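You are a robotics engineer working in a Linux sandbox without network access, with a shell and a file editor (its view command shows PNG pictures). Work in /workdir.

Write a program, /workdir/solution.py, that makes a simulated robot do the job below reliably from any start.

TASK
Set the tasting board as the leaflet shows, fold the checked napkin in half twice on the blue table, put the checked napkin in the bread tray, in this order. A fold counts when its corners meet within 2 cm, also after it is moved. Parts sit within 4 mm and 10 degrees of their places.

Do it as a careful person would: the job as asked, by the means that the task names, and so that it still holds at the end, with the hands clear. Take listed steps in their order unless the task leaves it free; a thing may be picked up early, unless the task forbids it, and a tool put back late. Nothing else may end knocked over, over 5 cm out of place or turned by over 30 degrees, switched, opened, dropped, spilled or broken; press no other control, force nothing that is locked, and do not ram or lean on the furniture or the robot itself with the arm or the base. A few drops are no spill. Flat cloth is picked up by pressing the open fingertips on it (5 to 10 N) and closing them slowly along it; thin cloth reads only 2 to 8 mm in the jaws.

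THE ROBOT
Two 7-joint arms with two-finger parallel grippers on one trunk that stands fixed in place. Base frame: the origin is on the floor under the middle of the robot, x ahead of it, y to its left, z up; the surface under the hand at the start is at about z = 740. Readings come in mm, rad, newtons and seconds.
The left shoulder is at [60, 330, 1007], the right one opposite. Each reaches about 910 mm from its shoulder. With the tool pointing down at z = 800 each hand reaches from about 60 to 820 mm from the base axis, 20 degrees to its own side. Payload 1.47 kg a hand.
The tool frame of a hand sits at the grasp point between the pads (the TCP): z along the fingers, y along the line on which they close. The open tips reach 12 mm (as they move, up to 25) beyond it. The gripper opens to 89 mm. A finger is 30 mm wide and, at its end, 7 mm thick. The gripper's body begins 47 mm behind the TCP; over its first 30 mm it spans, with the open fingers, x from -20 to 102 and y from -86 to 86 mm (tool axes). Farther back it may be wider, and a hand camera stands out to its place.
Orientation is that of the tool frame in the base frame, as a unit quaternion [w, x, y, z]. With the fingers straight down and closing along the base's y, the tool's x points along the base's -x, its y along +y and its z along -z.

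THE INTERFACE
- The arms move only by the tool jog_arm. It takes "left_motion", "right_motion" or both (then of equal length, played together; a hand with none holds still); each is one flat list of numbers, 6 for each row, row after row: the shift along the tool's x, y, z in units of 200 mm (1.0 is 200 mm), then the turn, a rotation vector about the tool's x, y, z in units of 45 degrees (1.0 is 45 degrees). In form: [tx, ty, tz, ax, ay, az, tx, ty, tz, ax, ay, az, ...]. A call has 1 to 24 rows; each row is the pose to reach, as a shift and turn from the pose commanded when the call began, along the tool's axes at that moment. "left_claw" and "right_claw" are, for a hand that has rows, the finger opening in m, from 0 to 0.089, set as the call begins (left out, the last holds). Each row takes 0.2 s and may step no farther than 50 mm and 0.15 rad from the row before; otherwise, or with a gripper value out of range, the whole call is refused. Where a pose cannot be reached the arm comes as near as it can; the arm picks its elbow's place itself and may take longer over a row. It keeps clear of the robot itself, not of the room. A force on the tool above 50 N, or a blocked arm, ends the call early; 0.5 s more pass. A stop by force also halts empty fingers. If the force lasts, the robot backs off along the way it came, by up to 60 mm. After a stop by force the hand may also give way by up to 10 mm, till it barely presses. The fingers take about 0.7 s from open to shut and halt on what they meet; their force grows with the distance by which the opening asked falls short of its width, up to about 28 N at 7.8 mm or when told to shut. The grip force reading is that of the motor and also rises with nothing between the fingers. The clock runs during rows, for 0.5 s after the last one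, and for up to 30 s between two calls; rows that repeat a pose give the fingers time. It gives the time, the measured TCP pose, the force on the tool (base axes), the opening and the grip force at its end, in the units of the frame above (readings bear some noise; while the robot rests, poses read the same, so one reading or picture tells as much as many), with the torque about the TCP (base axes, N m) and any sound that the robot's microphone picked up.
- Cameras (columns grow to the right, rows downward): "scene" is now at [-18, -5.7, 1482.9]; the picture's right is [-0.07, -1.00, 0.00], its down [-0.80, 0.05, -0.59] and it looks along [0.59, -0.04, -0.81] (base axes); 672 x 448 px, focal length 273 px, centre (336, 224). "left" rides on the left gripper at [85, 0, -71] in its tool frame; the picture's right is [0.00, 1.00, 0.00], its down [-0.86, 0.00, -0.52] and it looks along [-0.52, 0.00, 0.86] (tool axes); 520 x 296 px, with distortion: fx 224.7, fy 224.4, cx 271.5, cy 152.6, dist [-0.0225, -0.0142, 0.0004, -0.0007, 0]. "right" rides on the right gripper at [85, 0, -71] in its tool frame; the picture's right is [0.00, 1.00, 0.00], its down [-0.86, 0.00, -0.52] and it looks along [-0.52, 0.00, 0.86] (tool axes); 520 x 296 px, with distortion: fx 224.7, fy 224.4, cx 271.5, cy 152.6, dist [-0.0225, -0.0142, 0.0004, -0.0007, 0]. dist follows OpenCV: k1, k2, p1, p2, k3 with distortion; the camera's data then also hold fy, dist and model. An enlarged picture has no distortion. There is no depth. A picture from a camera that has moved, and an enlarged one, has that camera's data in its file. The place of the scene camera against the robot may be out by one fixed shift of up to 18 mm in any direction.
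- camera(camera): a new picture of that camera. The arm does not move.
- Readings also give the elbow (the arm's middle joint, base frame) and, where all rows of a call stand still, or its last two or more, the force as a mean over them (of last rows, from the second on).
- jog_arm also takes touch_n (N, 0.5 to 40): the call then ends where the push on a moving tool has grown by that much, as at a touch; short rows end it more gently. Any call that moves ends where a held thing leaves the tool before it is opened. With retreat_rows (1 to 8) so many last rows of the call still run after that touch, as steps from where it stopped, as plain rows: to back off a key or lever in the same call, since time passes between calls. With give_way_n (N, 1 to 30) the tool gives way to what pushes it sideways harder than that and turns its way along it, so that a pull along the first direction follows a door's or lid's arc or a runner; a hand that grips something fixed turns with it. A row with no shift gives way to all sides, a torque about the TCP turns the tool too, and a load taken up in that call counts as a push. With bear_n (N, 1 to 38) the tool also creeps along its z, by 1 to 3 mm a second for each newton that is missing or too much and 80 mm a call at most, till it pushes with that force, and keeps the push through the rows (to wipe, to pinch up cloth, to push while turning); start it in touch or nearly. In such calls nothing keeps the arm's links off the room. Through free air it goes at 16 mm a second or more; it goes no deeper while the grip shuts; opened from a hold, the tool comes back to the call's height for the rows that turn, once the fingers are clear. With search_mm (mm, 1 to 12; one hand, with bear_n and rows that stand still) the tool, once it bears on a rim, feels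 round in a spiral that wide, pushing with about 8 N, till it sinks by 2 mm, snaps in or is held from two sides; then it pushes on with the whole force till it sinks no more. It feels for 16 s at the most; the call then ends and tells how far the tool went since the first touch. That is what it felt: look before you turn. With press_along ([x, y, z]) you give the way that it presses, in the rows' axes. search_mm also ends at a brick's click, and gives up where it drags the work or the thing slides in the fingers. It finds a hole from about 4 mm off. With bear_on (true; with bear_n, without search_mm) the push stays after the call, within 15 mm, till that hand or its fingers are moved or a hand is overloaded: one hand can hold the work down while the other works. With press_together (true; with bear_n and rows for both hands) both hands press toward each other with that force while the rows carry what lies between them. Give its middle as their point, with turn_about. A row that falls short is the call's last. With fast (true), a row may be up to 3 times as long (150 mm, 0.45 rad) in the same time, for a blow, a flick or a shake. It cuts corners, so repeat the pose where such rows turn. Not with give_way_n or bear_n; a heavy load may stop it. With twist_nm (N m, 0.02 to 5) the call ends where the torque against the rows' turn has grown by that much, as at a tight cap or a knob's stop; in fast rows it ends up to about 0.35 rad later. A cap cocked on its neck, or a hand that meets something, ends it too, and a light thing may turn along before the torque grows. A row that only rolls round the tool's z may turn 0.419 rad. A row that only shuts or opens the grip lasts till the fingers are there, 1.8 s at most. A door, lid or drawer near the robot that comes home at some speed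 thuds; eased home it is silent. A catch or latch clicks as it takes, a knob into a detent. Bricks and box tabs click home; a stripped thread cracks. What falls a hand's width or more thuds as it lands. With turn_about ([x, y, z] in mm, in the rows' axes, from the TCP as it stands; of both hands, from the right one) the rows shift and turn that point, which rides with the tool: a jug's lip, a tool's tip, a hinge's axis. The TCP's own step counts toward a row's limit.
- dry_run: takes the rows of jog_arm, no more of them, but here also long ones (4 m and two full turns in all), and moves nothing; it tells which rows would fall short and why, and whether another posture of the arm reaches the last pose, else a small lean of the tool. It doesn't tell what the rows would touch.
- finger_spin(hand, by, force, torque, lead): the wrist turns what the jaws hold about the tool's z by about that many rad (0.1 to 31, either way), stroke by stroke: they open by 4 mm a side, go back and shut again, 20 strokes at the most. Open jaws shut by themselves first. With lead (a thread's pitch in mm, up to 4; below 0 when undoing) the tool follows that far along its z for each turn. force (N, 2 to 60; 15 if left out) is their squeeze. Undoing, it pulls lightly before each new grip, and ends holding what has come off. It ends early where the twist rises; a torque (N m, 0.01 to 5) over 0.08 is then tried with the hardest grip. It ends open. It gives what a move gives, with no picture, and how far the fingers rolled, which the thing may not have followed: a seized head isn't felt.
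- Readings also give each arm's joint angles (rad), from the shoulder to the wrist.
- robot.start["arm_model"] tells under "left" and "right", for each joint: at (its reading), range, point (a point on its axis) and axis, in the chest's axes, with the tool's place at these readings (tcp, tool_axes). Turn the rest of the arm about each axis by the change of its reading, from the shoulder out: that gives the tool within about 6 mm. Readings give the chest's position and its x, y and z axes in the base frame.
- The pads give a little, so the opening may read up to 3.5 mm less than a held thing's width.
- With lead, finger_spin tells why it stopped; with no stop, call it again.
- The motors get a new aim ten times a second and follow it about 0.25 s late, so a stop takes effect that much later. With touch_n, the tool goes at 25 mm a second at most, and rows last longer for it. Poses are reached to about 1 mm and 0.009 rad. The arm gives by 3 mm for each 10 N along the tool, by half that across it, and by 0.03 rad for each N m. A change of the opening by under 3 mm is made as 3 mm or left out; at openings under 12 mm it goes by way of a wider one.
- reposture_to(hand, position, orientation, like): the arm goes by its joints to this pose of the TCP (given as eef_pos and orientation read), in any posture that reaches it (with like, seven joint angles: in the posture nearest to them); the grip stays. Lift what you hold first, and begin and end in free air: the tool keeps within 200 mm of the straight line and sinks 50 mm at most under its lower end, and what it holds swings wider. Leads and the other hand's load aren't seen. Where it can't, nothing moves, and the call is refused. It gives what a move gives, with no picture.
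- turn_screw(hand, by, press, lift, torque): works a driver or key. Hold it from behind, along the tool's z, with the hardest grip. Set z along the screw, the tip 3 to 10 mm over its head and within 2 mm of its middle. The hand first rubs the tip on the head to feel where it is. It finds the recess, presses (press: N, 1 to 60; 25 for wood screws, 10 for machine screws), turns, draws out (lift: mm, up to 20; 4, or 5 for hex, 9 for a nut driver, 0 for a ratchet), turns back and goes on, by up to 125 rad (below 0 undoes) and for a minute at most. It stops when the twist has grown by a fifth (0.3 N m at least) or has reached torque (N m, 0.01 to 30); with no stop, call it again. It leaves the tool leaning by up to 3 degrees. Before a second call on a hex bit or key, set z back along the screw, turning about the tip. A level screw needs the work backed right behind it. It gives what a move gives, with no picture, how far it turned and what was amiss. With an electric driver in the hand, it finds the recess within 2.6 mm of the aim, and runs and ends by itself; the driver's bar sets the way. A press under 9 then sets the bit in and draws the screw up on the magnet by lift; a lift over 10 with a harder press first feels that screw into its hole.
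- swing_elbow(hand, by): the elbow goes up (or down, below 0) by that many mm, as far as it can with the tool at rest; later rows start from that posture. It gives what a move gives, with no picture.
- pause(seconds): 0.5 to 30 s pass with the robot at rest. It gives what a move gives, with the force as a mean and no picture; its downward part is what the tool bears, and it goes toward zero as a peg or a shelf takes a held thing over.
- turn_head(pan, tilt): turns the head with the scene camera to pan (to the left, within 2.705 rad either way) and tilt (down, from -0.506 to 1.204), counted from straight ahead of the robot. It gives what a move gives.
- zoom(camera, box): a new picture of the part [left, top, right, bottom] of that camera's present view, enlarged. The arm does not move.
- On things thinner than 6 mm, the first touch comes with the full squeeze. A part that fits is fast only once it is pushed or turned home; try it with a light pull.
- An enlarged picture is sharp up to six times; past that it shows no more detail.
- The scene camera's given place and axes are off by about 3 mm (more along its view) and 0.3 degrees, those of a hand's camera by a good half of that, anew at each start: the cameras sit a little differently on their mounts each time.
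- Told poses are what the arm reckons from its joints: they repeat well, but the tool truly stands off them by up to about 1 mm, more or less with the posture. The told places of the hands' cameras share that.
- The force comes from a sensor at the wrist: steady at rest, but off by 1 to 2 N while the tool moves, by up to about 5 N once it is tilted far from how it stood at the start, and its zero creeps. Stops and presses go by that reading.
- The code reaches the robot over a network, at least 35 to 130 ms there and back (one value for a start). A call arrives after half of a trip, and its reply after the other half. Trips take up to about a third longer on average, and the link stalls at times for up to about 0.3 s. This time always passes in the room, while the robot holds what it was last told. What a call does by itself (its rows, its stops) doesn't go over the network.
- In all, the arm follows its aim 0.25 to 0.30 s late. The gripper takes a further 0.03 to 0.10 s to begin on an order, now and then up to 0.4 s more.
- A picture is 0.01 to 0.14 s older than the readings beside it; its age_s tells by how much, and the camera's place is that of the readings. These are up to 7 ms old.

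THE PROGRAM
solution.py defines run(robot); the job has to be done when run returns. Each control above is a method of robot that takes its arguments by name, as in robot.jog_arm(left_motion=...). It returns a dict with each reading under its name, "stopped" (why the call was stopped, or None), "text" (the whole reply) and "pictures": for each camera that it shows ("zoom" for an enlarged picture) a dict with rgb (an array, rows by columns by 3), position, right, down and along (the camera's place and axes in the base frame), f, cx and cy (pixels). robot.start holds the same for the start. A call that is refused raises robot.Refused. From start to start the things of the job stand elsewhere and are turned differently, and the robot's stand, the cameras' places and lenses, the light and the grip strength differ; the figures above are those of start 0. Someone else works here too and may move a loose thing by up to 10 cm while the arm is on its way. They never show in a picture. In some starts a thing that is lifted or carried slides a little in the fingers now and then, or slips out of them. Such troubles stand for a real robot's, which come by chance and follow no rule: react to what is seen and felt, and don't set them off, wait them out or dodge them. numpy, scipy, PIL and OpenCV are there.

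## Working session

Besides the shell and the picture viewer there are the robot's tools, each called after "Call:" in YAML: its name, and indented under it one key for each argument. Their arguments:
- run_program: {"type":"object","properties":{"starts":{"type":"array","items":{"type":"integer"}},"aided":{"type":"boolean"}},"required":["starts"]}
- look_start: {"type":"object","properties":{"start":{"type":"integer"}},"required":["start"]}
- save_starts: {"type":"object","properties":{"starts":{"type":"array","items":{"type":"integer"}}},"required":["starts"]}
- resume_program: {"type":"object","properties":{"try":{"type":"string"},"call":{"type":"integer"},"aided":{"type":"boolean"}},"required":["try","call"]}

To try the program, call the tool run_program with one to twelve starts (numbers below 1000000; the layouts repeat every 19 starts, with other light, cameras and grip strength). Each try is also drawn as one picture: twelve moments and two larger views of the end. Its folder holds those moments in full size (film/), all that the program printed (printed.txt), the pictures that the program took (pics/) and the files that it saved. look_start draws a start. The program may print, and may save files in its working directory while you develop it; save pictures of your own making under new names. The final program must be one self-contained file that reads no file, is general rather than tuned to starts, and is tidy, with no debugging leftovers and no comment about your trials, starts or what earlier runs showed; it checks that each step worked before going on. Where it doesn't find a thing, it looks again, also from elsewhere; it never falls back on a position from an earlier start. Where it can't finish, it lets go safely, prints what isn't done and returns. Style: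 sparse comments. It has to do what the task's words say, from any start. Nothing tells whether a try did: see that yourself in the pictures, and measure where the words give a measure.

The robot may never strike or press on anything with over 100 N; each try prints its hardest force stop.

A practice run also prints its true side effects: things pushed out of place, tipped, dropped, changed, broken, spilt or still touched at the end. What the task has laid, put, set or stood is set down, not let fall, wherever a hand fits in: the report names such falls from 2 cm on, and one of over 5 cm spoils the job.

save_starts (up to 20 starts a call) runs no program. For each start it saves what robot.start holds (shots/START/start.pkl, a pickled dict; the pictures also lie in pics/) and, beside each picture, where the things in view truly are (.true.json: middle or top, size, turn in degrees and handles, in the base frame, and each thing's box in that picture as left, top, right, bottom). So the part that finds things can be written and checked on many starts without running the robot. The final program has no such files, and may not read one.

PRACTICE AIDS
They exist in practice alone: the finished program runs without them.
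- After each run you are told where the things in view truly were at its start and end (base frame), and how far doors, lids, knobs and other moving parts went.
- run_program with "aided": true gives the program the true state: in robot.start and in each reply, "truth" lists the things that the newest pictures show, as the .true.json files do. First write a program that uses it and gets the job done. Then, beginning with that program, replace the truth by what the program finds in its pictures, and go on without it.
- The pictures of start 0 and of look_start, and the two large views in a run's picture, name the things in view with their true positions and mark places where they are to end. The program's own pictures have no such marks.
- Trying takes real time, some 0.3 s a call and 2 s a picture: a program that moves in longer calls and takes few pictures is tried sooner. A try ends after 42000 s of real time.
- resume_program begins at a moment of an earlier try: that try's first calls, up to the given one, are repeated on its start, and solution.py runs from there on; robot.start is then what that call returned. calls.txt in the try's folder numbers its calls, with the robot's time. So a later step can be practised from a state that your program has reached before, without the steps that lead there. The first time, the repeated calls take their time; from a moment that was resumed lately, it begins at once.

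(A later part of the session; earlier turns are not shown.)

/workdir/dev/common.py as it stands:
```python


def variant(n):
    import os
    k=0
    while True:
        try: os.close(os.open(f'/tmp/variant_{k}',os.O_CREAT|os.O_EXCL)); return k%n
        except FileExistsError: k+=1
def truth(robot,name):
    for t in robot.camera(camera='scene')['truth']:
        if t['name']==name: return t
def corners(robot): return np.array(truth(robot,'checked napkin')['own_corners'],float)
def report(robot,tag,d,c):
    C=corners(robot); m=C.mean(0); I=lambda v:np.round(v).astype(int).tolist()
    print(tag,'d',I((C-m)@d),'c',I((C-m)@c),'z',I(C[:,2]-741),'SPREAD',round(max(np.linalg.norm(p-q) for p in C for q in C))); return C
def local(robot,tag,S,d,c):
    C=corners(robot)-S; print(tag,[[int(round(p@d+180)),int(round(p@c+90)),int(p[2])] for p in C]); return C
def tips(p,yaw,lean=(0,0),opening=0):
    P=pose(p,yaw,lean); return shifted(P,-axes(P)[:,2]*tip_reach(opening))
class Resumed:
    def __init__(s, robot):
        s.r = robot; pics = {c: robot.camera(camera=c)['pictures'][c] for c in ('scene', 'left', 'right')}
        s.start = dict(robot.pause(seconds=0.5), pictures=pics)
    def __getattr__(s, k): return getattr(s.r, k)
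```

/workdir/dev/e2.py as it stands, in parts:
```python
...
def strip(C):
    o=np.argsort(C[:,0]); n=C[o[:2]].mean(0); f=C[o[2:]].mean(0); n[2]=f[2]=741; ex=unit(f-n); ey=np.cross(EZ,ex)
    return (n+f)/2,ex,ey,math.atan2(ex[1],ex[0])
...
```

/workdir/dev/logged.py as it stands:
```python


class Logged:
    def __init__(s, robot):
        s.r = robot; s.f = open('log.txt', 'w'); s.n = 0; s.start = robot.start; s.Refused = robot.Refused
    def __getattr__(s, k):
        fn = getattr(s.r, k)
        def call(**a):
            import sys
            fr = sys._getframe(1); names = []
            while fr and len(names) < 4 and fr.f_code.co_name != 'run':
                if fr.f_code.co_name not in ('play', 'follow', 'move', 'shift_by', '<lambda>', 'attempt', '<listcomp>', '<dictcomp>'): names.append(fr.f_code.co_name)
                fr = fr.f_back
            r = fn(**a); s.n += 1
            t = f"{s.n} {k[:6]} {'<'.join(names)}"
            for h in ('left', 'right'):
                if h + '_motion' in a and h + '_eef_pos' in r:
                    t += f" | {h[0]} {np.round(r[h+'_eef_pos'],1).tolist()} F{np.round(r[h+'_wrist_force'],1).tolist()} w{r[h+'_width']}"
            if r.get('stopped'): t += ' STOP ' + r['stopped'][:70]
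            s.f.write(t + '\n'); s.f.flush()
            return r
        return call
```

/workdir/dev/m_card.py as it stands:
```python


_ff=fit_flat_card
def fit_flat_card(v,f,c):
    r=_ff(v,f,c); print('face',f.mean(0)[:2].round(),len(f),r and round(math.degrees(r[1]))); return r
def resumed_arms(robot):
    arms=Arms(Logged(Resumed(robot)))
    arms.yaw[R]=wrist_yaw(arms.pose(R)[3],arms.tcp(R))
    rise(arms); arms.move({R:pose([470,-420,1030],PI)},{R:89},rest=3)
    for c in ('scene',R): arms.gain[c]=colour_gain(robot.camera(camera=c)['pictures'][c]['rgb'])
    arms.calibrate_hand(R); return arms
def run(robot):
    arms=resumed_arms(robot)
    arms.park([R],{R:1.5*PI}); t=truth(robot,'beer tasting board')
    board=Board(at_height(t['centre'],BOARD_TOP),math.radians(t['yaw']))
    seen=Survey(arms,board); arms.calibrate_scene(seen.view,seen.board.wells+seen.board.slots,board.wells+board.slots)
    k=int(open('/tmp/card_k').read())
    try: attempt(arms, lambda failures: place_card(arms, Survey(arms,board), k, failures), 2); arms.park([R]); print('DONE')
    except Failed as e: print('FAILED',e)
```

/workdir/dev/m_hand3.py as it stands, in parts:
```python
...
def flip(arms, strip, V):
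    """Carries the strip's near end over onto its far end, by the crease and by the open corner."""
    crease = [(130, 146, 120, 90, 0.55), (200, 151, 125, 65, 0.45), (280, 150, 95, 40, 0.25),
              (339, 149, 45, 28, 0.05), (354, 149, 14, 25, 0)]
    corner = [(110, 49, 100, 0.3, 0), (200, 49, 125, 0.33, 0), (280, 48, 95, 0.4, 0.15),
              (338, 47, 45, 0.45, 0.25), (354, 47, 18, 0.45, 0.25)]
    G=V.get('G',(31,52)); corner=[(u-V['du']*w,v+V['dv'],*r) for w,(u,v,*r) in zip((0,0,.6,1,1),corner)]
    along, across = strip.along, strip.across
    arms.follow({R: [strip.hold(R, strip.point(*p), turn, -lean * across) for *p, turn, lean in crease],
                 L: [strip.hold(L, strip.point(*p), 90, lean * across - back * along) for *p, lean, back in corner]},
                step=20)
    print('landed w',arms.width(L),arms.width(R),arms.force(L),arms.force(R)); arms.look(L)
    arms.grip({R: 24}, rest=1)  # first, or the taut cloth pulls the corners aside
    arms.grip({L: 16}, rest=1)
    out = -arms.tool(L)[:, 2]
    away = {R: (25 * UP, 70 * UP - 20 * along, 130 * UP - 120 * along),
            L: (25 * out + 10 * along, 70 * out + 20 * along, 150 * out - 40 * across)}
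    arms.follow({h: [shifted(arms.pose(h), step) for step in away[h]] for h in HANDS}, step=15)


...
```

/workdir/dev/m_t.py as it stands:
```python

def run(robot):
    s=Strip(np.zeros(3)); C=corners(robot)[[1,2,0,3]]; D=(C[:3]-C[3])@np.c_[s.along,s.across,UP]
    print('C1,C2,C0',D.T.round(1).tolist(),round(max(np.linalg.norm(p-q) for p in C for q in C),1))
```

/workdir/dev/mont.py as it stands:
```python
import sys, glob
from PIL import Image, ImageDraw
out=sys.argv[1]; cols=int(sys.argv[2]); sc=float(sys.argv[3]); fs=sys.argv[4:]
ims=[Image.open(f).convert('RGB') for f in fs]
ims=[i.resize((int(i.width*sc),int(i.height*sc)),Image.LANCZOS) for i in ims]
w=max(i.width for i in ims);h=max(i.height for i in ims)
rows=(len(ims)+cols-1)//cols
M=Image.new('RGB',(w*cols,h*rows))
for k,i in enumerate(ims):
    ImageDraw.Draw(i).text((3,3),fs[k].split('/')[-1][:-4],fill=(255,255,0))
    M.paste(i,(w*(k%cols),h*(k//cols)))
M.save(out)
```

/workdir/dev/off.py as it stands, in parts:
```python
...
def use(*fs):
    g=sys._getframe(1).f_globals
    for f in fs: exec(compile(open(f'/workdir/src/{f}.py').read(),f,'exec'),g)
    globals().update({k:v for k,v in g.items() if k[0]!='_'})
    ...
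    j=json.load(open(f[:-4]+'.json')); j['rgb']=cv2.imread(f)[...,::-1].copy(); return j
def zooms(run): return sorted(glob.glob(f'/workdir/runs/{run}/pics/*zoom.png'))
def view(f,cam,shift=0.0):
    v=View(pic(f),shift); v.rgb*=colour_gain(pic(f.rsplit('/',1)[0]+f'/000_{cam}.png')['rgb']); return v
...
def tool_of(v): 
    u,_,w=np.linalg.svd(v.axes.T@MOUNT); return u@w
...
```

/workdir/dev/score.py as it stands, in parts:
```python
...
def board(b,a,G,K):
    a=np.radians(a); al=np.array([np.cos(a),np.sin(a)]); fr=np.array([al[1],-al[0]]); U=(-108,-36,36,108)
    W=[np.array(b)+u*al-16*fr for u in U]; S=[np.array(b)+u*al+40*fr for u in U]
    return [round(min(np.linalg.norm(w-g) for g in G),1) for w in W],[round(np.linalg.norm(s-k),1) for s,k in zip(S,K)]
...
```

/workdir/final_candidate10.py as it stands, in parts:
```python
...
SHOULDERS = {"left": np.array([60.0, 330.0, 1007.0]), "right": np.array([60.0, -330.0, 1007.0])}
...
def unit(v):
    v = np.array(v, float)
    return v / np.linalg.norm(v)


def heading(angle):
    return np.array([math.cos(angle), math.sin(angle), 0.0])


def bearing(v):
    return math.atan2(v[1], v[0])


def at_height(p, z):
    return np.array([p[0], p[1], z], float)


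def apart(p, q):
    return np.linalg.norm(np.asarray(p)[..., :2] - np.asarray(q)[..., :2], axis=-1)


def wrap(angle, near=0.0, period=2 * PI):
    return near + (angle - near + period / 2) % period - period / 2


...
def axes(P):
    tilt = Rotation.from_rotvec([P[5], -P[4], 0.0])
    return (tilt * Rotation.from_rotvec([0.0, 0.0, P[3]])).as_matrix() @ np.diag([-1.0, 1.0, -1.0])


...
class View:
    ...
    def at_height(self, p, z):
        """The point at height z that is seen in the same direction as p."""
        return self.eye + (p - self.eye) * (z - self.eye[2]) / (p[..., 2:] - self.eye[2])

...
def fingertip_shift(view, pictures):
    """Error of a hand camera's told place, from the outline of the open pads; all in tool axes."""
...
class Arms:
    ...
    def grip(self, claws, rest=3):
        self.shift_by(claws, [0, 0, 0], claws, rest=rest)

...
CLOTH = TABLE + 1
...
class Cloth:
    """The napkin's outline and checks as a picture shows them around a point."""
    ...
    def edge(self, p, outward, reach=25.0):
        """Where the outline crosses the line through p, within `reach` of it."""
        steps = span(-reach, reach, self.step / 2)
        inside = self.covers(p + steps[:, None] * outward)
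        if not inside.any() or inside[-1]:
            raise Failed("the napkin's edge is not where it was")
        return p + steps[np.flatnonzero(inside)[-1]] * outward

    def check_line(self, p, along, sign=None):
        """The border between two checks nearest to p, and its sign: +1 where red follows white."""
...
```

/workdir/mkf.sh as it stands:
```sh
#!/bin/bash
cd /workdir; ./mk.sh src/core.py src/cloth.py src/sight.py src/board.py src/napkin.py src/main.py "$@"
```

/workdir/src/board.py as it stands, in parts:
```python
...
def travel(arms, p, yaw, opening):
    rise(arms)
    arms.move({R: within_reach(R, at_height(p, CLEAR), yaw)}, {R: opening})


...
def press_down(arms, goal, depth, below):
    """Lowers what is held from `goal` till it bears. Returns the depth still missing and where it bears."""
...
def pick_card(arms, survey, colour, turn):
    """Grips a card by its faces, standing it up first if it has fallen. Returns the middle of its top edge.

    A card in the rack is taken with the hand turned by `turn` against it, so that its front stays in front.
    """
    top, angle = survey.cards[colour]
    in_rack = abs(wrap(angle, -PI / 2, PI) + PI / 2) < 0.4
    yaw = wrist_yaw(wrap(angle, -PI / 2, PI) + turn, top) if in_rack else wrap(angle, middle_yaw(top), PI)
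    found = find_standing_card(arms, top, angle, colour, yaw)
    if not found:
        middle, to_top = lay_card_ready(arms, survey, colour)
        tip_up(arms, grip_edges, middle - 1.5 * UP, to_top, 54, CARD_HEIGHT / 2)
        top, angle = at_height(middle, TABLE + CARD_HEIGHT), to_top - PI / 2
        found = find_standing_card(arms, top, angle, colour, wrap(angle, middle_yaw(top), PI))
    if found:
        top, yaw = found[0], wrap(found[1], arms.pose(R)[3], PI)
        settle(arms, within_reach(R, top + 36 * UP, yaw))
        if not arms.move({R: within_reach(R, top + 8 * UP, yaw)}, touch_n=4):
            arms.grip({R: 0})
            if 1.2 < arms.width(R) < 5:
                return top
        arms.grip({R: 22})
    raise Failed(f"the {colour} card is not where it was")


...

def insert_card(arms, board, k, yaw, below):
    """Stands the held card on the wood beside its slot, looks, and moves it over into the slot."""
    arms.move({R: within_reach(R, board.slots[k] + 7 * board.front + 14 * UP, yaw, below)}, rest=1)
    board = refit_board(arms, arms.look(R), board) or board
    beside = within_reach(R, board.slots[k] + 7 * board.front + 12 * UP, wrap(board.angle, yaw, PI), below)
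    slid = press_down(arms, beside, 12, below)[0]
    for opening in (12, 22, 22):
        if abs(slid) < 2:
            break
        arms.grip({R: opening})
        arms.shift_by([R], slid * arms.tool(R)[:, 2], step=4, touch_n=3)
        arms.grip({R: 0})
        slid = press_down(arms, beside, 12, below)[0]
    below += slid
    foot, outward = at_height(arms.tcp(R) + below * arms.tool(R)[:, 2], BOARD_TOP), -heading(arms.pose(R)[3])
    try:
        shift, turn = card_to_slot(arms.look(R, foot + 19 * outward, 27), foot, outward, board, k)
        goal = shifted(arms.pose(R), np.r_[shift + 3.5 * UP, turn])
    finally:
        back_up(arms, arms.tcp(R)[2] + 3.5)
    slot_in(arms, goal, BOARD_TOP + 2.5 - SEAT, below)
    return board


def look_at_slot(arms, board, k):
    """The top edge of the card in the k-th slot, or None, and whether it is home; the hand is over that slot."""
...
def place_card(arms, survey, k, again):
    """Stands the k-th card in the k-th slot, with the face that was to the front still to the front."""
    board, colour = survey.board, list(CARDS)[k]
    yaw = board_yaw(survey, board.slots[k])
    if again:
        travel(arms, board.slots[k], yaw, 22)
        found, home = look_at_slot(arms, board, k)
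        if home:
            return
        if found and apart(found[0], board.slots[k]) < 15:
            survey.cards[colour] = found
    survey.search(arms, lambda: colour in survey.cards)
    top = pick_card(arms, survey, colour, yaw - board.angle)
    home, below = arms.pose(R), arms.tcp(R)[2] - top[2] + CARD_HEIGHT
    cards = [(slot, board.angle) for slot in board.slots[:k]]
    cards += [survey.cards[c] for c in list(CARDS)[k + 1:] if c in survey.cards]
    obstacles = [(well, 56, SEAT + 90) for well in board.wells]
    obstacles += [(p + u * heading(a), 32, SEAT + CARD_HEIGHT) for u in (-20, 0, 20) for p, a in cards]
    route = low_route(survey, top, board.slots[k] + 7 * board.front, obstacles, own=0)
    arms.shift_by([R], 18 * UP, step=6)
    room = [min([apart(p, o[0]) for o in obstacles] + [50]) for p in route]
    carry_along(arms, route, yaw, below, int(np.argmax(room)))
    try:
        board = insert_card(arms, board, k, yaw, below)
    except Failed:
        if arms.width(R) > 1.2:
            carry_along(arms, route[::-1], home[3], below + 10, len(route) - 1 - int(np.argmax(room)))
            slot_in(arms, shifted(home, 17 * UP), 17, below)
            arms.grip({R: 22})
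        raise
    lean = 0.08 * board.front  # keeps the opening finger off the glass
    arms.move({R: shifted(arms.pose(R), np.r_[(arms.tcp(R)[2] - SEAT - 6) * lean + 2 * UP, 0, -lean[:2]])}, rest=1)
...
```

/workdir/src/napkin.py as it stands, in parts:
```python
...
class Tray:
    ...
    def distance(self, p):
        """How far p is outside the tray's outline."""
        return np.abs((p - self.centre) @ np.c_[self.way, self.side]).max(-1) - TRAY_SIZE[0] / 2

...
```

View /tmp/m.png

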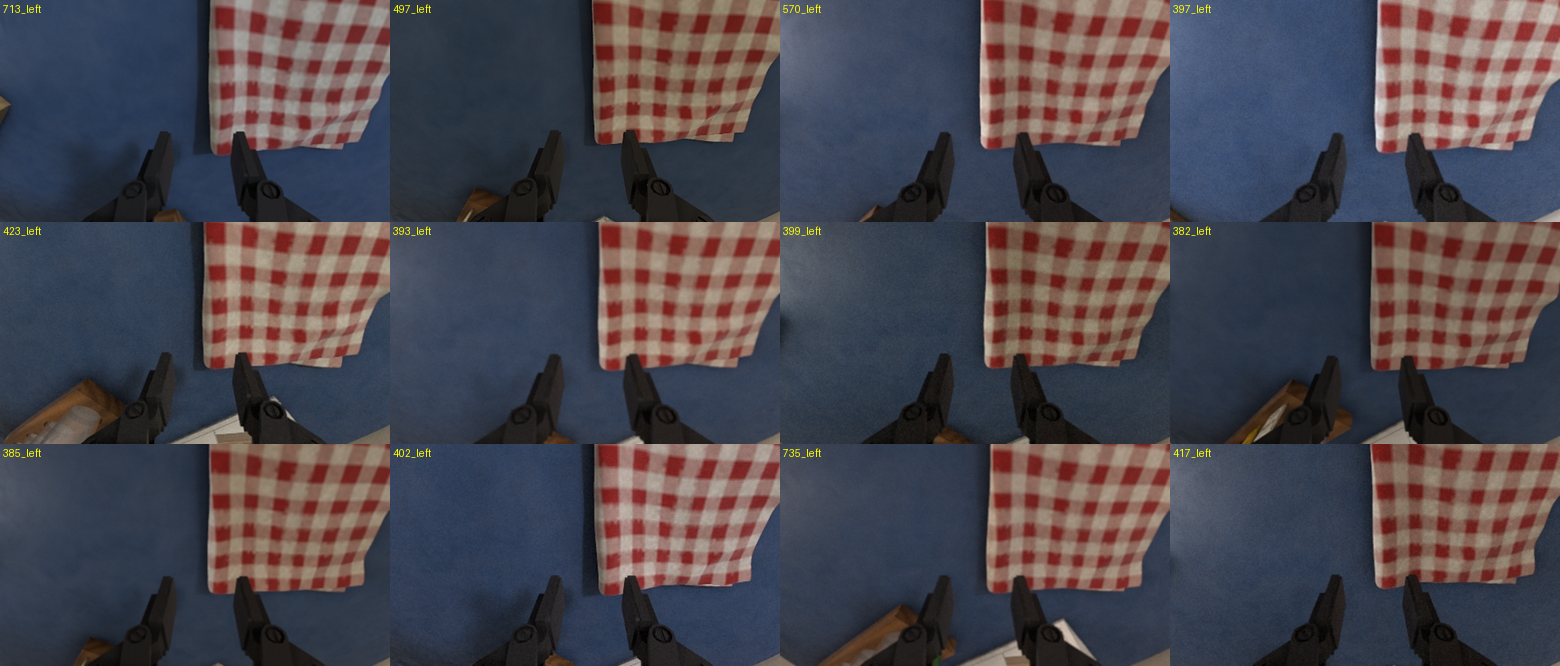

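View /tmp/m2.png

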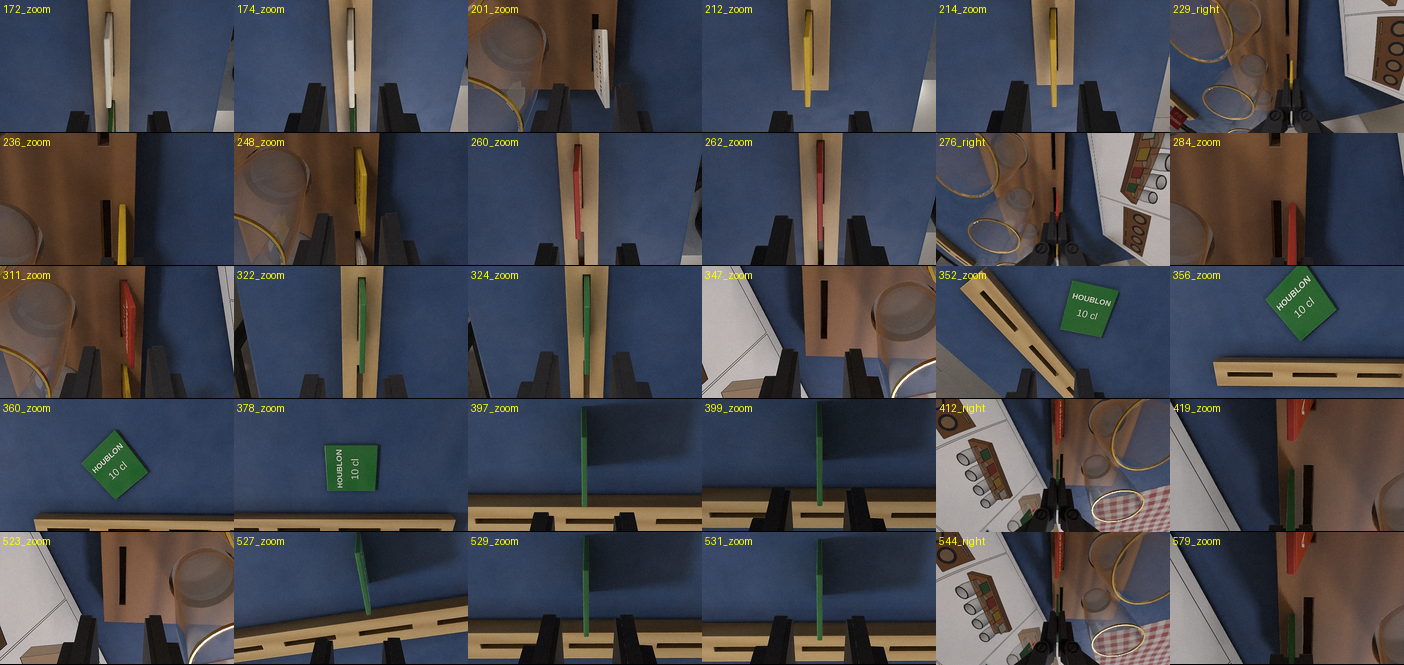

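```bash
cd /workdir && ls -t dev/m_*.py | head -20 | tr '\n' ' '; echo; grep -l "fold_napkin" dev/*.py; for f in $(grep -l "fold_napkin" dev/*.py | head -3); do echo "== $f"; cat $f | head -40; done; for r in 087 097 102; do tail -qn1 runs/${r}_start*/calls.txt | head -2; done
```

```text
dev/m_t.py dev/m_hand3.py dev/m_hand2.py dev/m_card.py dev/m_glass.py dev/m_hand.py dev/m_all2.py dev/m_carry2.py dev/m_tow6.py dev/m_peek2.py dev/m_peek.py dev/m_tow5.py dev/m_rel.py dev/m_tow4.py dev/m_tow3.py dev/m_tow2.py dev/m_all.py dev/m_carry4.py dev/m_carry3.py dev/m_carry.py 
76 125.0 s camera
79 128.5 s camera
83 129.0 s camera
83 133.8 s camera
94 138.3 s camera
95 140.4 s camera
```

```bash
cd /workdir; for f in runs/187_start*/log.txt runs/157_start*/log.txt; do echo -n "$(echo $f | cut -d/ -f2 | sed 's/_start/:/') "; (grep "pinch<pinch_fold" $f | tail -1; grep "jog_ar draw_in" $f) | sed 's/.* w\([0-9.]*\).*/\1/' | tr '\n' ' '; echo -n "; "; done
```

```text
187:220 2.8 2.8 2.8 2.8 2.8 2.8 2.8 2.8 ; 187:221 10.8 9.6 2.9 2.9 2.9 2.9 2.9 ; 187:222 3.2 3.2 3.2 3.2 3.2 3.2 3.2 ; 187:223 2.8 2.8 2.8 2.8 2.8 2.8 2.8 ; 187:224 2.8 2.8 2.8 2.8 2.8 2.8 2.8 ; 187:225 2.9 2.9 2.9 2.9 2.9 2.9 2.9 ; 187:226 ; 187:228 2.7 2.7 2.7 2.7 2.7 2.7 2.7 ; 187:230 3.1 2.9 2.9 2.9 2.9 2.9 2.9 2.9 ; 187:237 9.9 9.9 2.3 2.3 2.3 2.3 2.3 ; 187:239 2.8 2.8 2.8 2.8 2.8 2.8 2.8 2.8 ; 187:249 2.8 2.8 2.8 2.8 2.8 2.8 2.8 2.8 ; 157:171 3.6 ; 157:172 3.1 ; 157:173 2.9 ; 157:174 2.9 ; 157:175 3.2 ; 157:176 2.8 ; 157:177 3.2 ; 157:178 2.8 ; 157:179 2.8 ; 157:180 9.9 ; 157:181 9.6 ; 157:182 3.2 ; 
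```

```bash
cd /workdir && cat > /tmp/t3.py <<'E'
from off import *
use('core','cloth','sight')
from multiprocessing import Pool
S={287:12,288:18,289:13,290:12,291:10,292:12,293:14,294:14,295:14,296:18.5,297:13,298:12,299:15,300:11,301:13,302:27,303:10,304:22,305:15,306:20,307:12,308:14,309:12,310:17,221:'w10',237:'w10',180:'w10 18.5',181:'w10',218:19.9}
def one(d):
  try:
    Ls=sorted(glob.glob(d+'/pics/*left.png')); f0=Ls[0]
    v=view(f0,'left'); T=tool_of(v); v.eye=np.array([85.,0,-71]); v.axes=v.axes@T
    sh,share=fingertip_shift(v,[view(f,'left').rgb for f in Ls[:2]])
    v=view(Ls[-1],'left'); Rm=tool_of(v); tcp=v.eye-Rm@[85,0,-71]; v.eye=v.eye+Rm@sh
    cam=unit(at_height(Rm[:,0],0)); inward=unit(at_height(Rm[:,1],0)); spot=at_height(tcp,CLOTH+6)
    c=Cloth(v,spot,200,0.5); e=[c.edge(spot+s*cam,-inward,30) for s in(-5,55)]
    turn=wrap(bearing(e[1]-e[0])-bearing(cam)); inward=heading(bearing(inward)+turn); cam2=heading(bearing(cam)+turn); p=e[0]+5*cam
    ph=[(c.check_line(p+u*inward,inward,1)[0]-p)@inward for u in(52,82)]
    cre=[-(c.edge(p+u*inward-45*cam2,-cam2,30)-p)@cam2 for u in(15,60,120)]
    ac=[(c.check_line(p+u*inward+20*cam2,cam2,1)[0]-p)@cam2%30 for u in(20,80,130)]
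    n=int(d.split('start')[1])
    return f"{n} {str(S.get(n,'')):8s} dir {math.degrees(bearing(inward)):.1f} ph {np.round(ph,1)} crease {np.round(cre,0)} acr {np.round(ac,1)} reach {apart(tcp,SHOULDERS['left']):.0f}"
  except Exception as x: return d+repr(x)
ds=[d for r in('204','195','213','216') for d in sorted(glob.glob(f'/workdir/runs/{r}_start*'))]+['/workdir/runs/'+r for r in('187_start221','187_start237','157_start180','157_start181','184_start218')]
print('\n'.join(Pool(4).map(one,ds)))
E
time PYTHONPATH=dev:$PYTHONPATH python /tmp/t3.py
```

```text
274          dir 52.6 ph [63.1 89.6] crease [55. 49. 47.] acr [16.7 14.9 14.6] reach 633
275          dir 52.9 ph [64.6 92.5] crease [59. 49. 52.] acr [13.8 12.9 10.4] reach 606
/workdir/runs/204_start276Failed("the napkin's edge is not where it was")
277          dir 51.4 ph [64.  89.8] crease [64. 54. 54.] acr [14.5 10.6  7.7] reach 625
278          dir 47.5 ph [66.3 94. ] crease [59. 51. 49.] acr [12.8 14.2 14.3] reach 621
279          dir 51.2 ph [37.4 95.4] crease [55. 52. 51.] acr [14.1 13.9 12.3] reach 607
280          dir 53.1 ph [64.5 92.4] crease [62. 55. 46.] acr [15.3 11.8 10.3] reach 589
281          dir 53.2 ph [66.1 93.4] crease [56. 48. 46.] acr [16.6 16.3 14.9] reach 633
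282          dir 52.8 ph [64.5 91.8] crease [57. 52. 52.] acr [15.7 14.4 13. ] reach 635
283          dir 54.7 ph [66.2 96.2] crease [61. 63. 59.] acr [14.   9.1  9.3] reach 640
284          dir 47.8 ph [64.8 93.5] crease [53. 48. 46.] acr [17.6 18.3 18.5] reach 624
285          dir 48.7 ph [64.7 92. ] crease [59. 54. 51.] acr [12.8 13.3 13.3] reach 624
262          dir 51.4 ph [65.8 93.2] crease [58. 54. 53.] acr [13.3 13.4 12.2] reach 630
263          dir 49.7 ph [65.9 93.3] crease [58. 50. 50.] acr [14.9 16.  15.6] reach 627
264          dir 47.7 ph [65.  92.8] crease [58. 53. 50.] acr [13.8 15.7 16.9] reach 622
265          dir 54.7 ph [61.3 86.4] crease [59. 57. 55.] acr [16.6  9.7  7.5] reach 633
266          dir 47.8 ph [65.5 93.4] crease [59. 53. 50.] acr [12.8 13.3 12.6] reach 625
267          dir 52.3 ph [66.4 93.6] crease [55. 49. 46.] acr [17.2 16.4 14.3] reach 562
268          dir 50.9 ph [64.8 93.6] crease [52. 43. 44.] acr [18.6 19.2 17.7] reach 630
269          dir 50.8 ph [64.6 93. ] crease [55. 50. 46.] acr [15.  15.7 15.3] reach 630
270          dir 47.8 ph [37.2 94.8] crease [56. 48. 49.] acr [16.1 17.2 17.3] reach 623
271          dir 50.8 ph [62.6 89.8] crease [55. 49. 49.] acr [18.  15.8 14.3] reach 628
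/workdir/runs/195_start272Failed("the napkin's edge is not where it was")
273          dir 49.6 ph [65.6 92.9] crease [59. 47. 50.] acr [13.9 14.5 12.8] reach 627
/workdir/runs/213_start287Failed("the napkin's edge is not where it was")
288 18       dir 47.4 ph [37.5 96.3] crease [55. 48. 45.] acr [17.  18.6 17.8] reach 626
289 13       dir 50.5 ph [65.6 94.3] crease [55. 46. 47.] acr [16.4 16.5 15.2] reach 629
/workdir/runs/213_start290Failed("the napkin's edge is not where it was")
291 10       dir 49.7 ph [65.3 92.3] crease [67. 57. 58.] acr [7.  5.8 5.2] reach 620
292 12       dir 53.7 ph [62.9 90. ] crease [56. 52. 47.] acr [17.  13.9 12.7] reach 634
293 14       dir 51.8 ph [66.8 95.6] crease [57. 57. 46.] acr [15.1 14.4 13. ] reach 633
294 14       dir 49.8 ph [66.3 95.1] crease [57. 51. 48.] acr [14.4 13.8 13. ] reach 602
295 14       dir 50.5 ph [62.3 90.6] crease [57. 49. 47.] acr [15.9 13.2 10.9] reach 630
296 18.5     dir 48.1 ph [66.8 95.2] crease [59. 54. 49.] acr [12.5 13.3 13.3] reach 624
297 13       dir 53.0 ph [62.4 89. ] crease [59. 53. 49.] acr [16.1 12.5 10.5] reach 632
298 12       dir 48.6 ph [66.4 95.2] crease [55. 49. 45.] acr [15.1 15.5 14.1] reach 606
299 15       dir 52.8 ph [65.  92.2] crease [56. 50. 49.] acr [15.9 15.8 14.4] reach 588
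300 11       dir 48.8 ph [65.4 94. ] crease [54. 50. 44.] acr [16.8 16.7 14.7] reach 628
301 13       dir 50.6 ph [38.4 67.5] crease [55. 49. 44.] acr [16.5 15.8 14.3] reach 632
302 27       dir 52.1 ph [65.4 92. ] crease [66. 58. 54.] acr [11.6  7.9  5. ] reach 621
303 10       dir 49.0 ph [66.3 94.6] crease [54. 51. 45.] acr [15.8 15.4 14.2] reach 626
304 22       dir 50.3 ph [63.8 92. ] crease [54. 51. 47.] acr [14.8 14.9 14.6] reach 629
305 15       dir 48.7 ph [66.9 67.5] crease [57. 52. 47.] acr [14.6 14.7 15.4] reach 555
306 20       dir 49.9 ph [67. 95.] crease [57. 46. 47.] acr [15.3 15.1 13.6] reach 630
307 12       dir 52.4 ph [63.5 92.6] crease [54. 48. 46.] acr [19.5 16.4 14.2] reach 634
308 14       dir 50.0 ph [63.8 91.6] crease [56. 47. 46.] acr [14.9 14.6 13.6] reach 628
309 12       dir 47.6 ph [66.9 95.5] crease [57. 52. 46.] acr [13.9 14.1 13.7] reach 621
310 17       dir 48.8 ph [38.2 96.6] crease [60. 49. 49.] acr [13.6 13.4 12. ] reach 625
221 w10      dir 51.3 ph [38.7 95.8] crease [54. 55. 52.] acr [14.6 13.2 11.2] reach 624
237 w10      dir 51.8 ph [39.4 96.5] crease [60. 52. 50.] acr [13.3 12.2 10. ] reach 605
180 w10 18.5 dir 51.7 ph [66.4 94.8] crease [57. 48. 49.] acr [14.4 13.  11.6] reach 600
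181 w10      dir 49.0 ph [66.6 94.1] crease [56. 48. 47.] acr [15.2 16.2 14.9] reach 626
218 19.9     dir 50.3 ph [37.5 95.4] crease [57. 47. 51.] acr [15.1 15.7 14.1] reach 601
real	0m9.352s
user	0m16.261s
sys	0m1.557s
```

```bash
cd /workdir && python - <<'E'
p='src/board.py'; s=open(p).read()
for a,b in (
('''def insert_card(arms, board, k, yaw, below):
    """Stands the held card on the wood beside its slot, looks, and moves it over into the slot."""
''','''def insert_card(arms, board, k, yaw, below, askew):
    """Stands the held card on the wood beside its slot, looks, and moves it over into the slot.

    A card that has slid in the fingers, or that may be askew in them, is gripped anew on the wood.
    """
'''),
('''        if abs(slid) < 2:
            break
''','''        if abs(slid) < 2 and not askew:
            break
'''),
('''        arms.grip({R: 0})
        slid = press_down(arms, beside, 12, below)[0]
''','''        arms.grip({R: 0})
        slid, askew = press_down(arms, beside, 12, below)[0], False
'''),
('''    if again:
        travel(arms, board.slots[k], yaw, 22)
        found, home = look_at_slot(arms, board, k)
        if home:
            return
''','''    if again:  # a card that has dropped into its slot may look right and still sit on the rim
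        travel(arms, board.slots[k], yaw, 22)
        found = look_at_slot(arms, board, k)[0]
'''),
("board = insert_card(arms, board, k, yaw, below)","board = insert_card(arms, board, k, yaw, below, askew=board.distance(top) < 5)"),
):
    assert s.count(a)==1,a; s=s.replace(a,b)
open(p,'w').write(s)
s=open('dev/m_hand3.py').read()
s=s.replace("    along, across = strip.along","    crease=[(u-V['ru']*w,*r) for w,(u,*r) in zip((0,0,.6,1,1),crease)]\n    along, across = strip.along")
open('dev/m_hand3.py','w').write(s)
E
echo "[{'G':(36,57),'du':10,'dv':6,'ru':4}]" > /tmp/variants; ./mkf.sh dev/common.py dev/m_hand3.py; sed -n 150,200p runs/216_start302/calls.txt | awk '{printf "%s:%s%s ",$1,$2,($4=="jog_arm"?"":"["$4"]")}'
```

```text
150:202.7 151:203.7 152:205.5 153:207.1 154:208.4 155:213.8 156:219.3 157:223.2 158:224.1 159:225.7 160:226.8 161:230.3 162:231.8[reposture_to] 163:231.9[zoom] 164:232.0[zoom] 165:232.1[zoom] 166:232.3[zoom] 167:234.3 168:237.5 169:238.6 170:239.6 171:239.7[zoom] 172:243.2 173:243.3[zoom] 174:243.5[zoom] 175:243.6[zoom] 176:243.7[zoom] 177:245.7 178:251.3 179:252.2 180:253.4 181:253.5[zoom] 182:254.6 183:254.7[zoom] 184:255.8 185:256.8 186:257.9 187:258.9 188:260.7 189:262.6 190:263.8 191:269.3 192:274.7 193:280.1 194:283.2 195:284.2 196:284.3[camera] 197:285.4 198:286.5 199:287.5 200:288.6 
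```

Call:
resume_program:
  try: "204_start283"
  call: 337
  aided: true

```text
start 283: the program ran to its end; ended at 496 s after 30 calls; force stops 0; side effects: none; picture: runs/217_start283/film.png
truly, at the start (base frame, mm): beer tasting board middle [696.0, -337.0, 751.0], turned 71.0 degrees; tasting glass middle [493.0, -179.0, 784.0], turned -18.0 degrees; wheat beer card middle [420.0, -358.0, 770.0], turned -90.0 degrees; tasting glass middle [534.0, -323.0, 784.0], turned -154.0 degrees; pale beer card middle [420.0, -225.0, 770.0], turned -90.0 degrees; tasting glass middle [474.0, -523.0, 784.0], turned 129.0 degrees; amber beer card middle [420.0, -424.0, 770.0], turned -90.0 degrees; tasting glass middle [352.0, -210.0, 784.0], turned -144.0 degrees; hoppy beer card middle [420.0, -292.0, 770.0], turned -90.0 degrees; checked napkin middle [563.0, 62.0, 740.0], its own corners [[379.0, 250.0, 741.0], [378.0, -112.0, 741.0], [738.0, -120.0, 741.0], [739.0, 243.0, 741.0]], 100% lying open; blue table top [695.0, 20.0, 740.0], turned -90.0 degrees; bread tray top [591.0, 406.0, 745.0], turned -87.0 degrees
truly, at the end (base frame, mm): beer tasting board middle [696.0, -337.0, 751.0], turned 71.0 degrees; tasting glass middle [716.0, -229.0, 793.0], turned -18.0 degrees; wheat beer card middle [700.0, -453.0, 774.0], turned 71.0 degrees; tasting glass middle [669.0, -365.0, 793.0], turned -154.0 degrees; pale beer card middle [724.0, -384.0, 774.0], turned 71.0 degrees; tasting glass middle [645.0, -434.0, 793.0], turned 129.0 degrees; amber beer card middle [748.0, -317.0, 774.0], turned 71.0 degrees; tasting glass middle [692.0, -297.0, 793.0], turned -144.0 degrees; hoppy beer card middle [769.0, -249.0, 774.0], turned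 71.0 degrees; checked napkin middle [607.0, 76.0, 744.0], its own corners [[599.0, 201.0, 742.0], [603.0, 198.0, 743.0], [598.0, 200.0, 746.0], [595.0, 189.0, 741.0]], 27% lying open; blue table top [695.0, 20.0, 740.0], turned -90.0 degrees; bread tray top [591.0, 406.0, 745.0], turned -87.0 degrees; bread tray middle [591.0, 406.0, 755.0], turned -87.0 degrees
{'G': (36, 57), 'du': 10, 'dv': 6, 'ru': 4}
[535.  -0. 741.]
flat [[-4,7,0],[-5,-9,0]] shut [[9,15,4],[5,-4,5]] w 1.9 1.9
landed w 1.9 2.4 [ 2.5 -1.9 -1.1] [-2.9  2.5  2. ]
FOLD [[12,10,11],[-1,-6,-6],[2,5,1]] C1-C2 [2, 5, -3] = 13
```

```bash
cd /workdir && python dev/mont.py /tmp/m.png 3 0.8 $(for r in 205 211 217; do ls runs/${r}_start283/pics/*zoom.png | tail -1; done); echo 0 > /tmp/card_k; sed 's/k, failures), 2)/k, failures+1), 3)/' dev/m_card.py > dev/m_t.py; ./mkf.sh dev/logged.py dev/common.py dev/m_t.py
```

```text
(no output)
```

Call:
resume_program:
  try: "216_start302"
  call: 162
  aided: true

```text
start 302: the program ran to its end; ended at 335 s after 95 calls; force stops 0; side effects: none; picture: runs/218_start302/film.png
truly, at the start (base frame, mm): beer tasting board middle [696.0, -337.0, 751.0], turned 71.0 degrees; tasting glass middle [493.0, -179.0, 784.0], turned -18.0 degrees; wheat beer card middle [420.0, -358.0, 770.0], turned -90.0 degrees; tasting glass middle [534.0, -323.0, 784.0], turned -154.0 degrees; pale beer card middle [420.0, -226.0, 770.0], turned -90.0 degrees; tasting glass middle [473.0, -524.0, 784.0], turned 129.0 degrees; amber beer card middle [420.0, -424.0, 770.0], turned -90.0 degrees; tasting glass middle [352.0, -210.0, 784.0], turned -144.0 degrees; hoppy beer card middle [420.0, -292.0, 770.0], turned -90.0 degrees; checked napkin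 middle [563.0, 62.0, 740.0], its own corners [[379.0, 250.0, 741.0], [378.0, -112.0, 741.0], [738.0, -120.0, 741.0], [739.0, 243.0, 741.0]], 100% lying open; blue table top [695.0, 20.0, 740.0], turned -90.0 degrees; bread tray top [592.0, 406.0, 745.0], turned -87.0 degrees
truly, at the end (base frame, mm): beer tasting board middle [697.0, -337.0, 751.0], turned 71.0 degrees; tasting glass middle [715.0, -229.0, 793.0], turned -18.0 degrees; wheat beer card middle [702.0, -456.0, 781.0], turned 74.0 degrees; tasting glass middle [669.0, -366.0, 793.0], turned -153.0 degrees; pale beer card middle [420.0, -226.0, 770.0], turned -90.0 degrees; tasting glass middle [646.0, -433.0, 793.0], turned 124.0 degrees; amber beer card middle [420.0, -424.0, 770.0], turned -90.0 degrees; tasting glass middle [693.0, -296.0, 793.0], turned -143.0 degrees; hoppy beer card middle [420.0, -292.0, 770.0], turned -90.0 degrees; checked napkin middle [563.0, 62.0, 740.0], its own corners [[379.0, 250.0, 741.0], [378.0, -112.0, 741.0], [738.0, -120.0, 741.0], [739.0, 243.0, 741.0]], 100% lying open; blue table top [695.0, 20.0, 740.0], turned -90.0 degrees; bread tray top [592.0, 406.0, 745.0], turned -87.0 degrees; leaflet middle [914.0, -237.0, 873.0], turned -90.0 degrees; bread tray middle [592.0, 406.0, 755.0], turned -87.0 degrees
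the white card is not where it was; trying again
the white card is not where it was; trying again
FAILED the white card is not where it was
```

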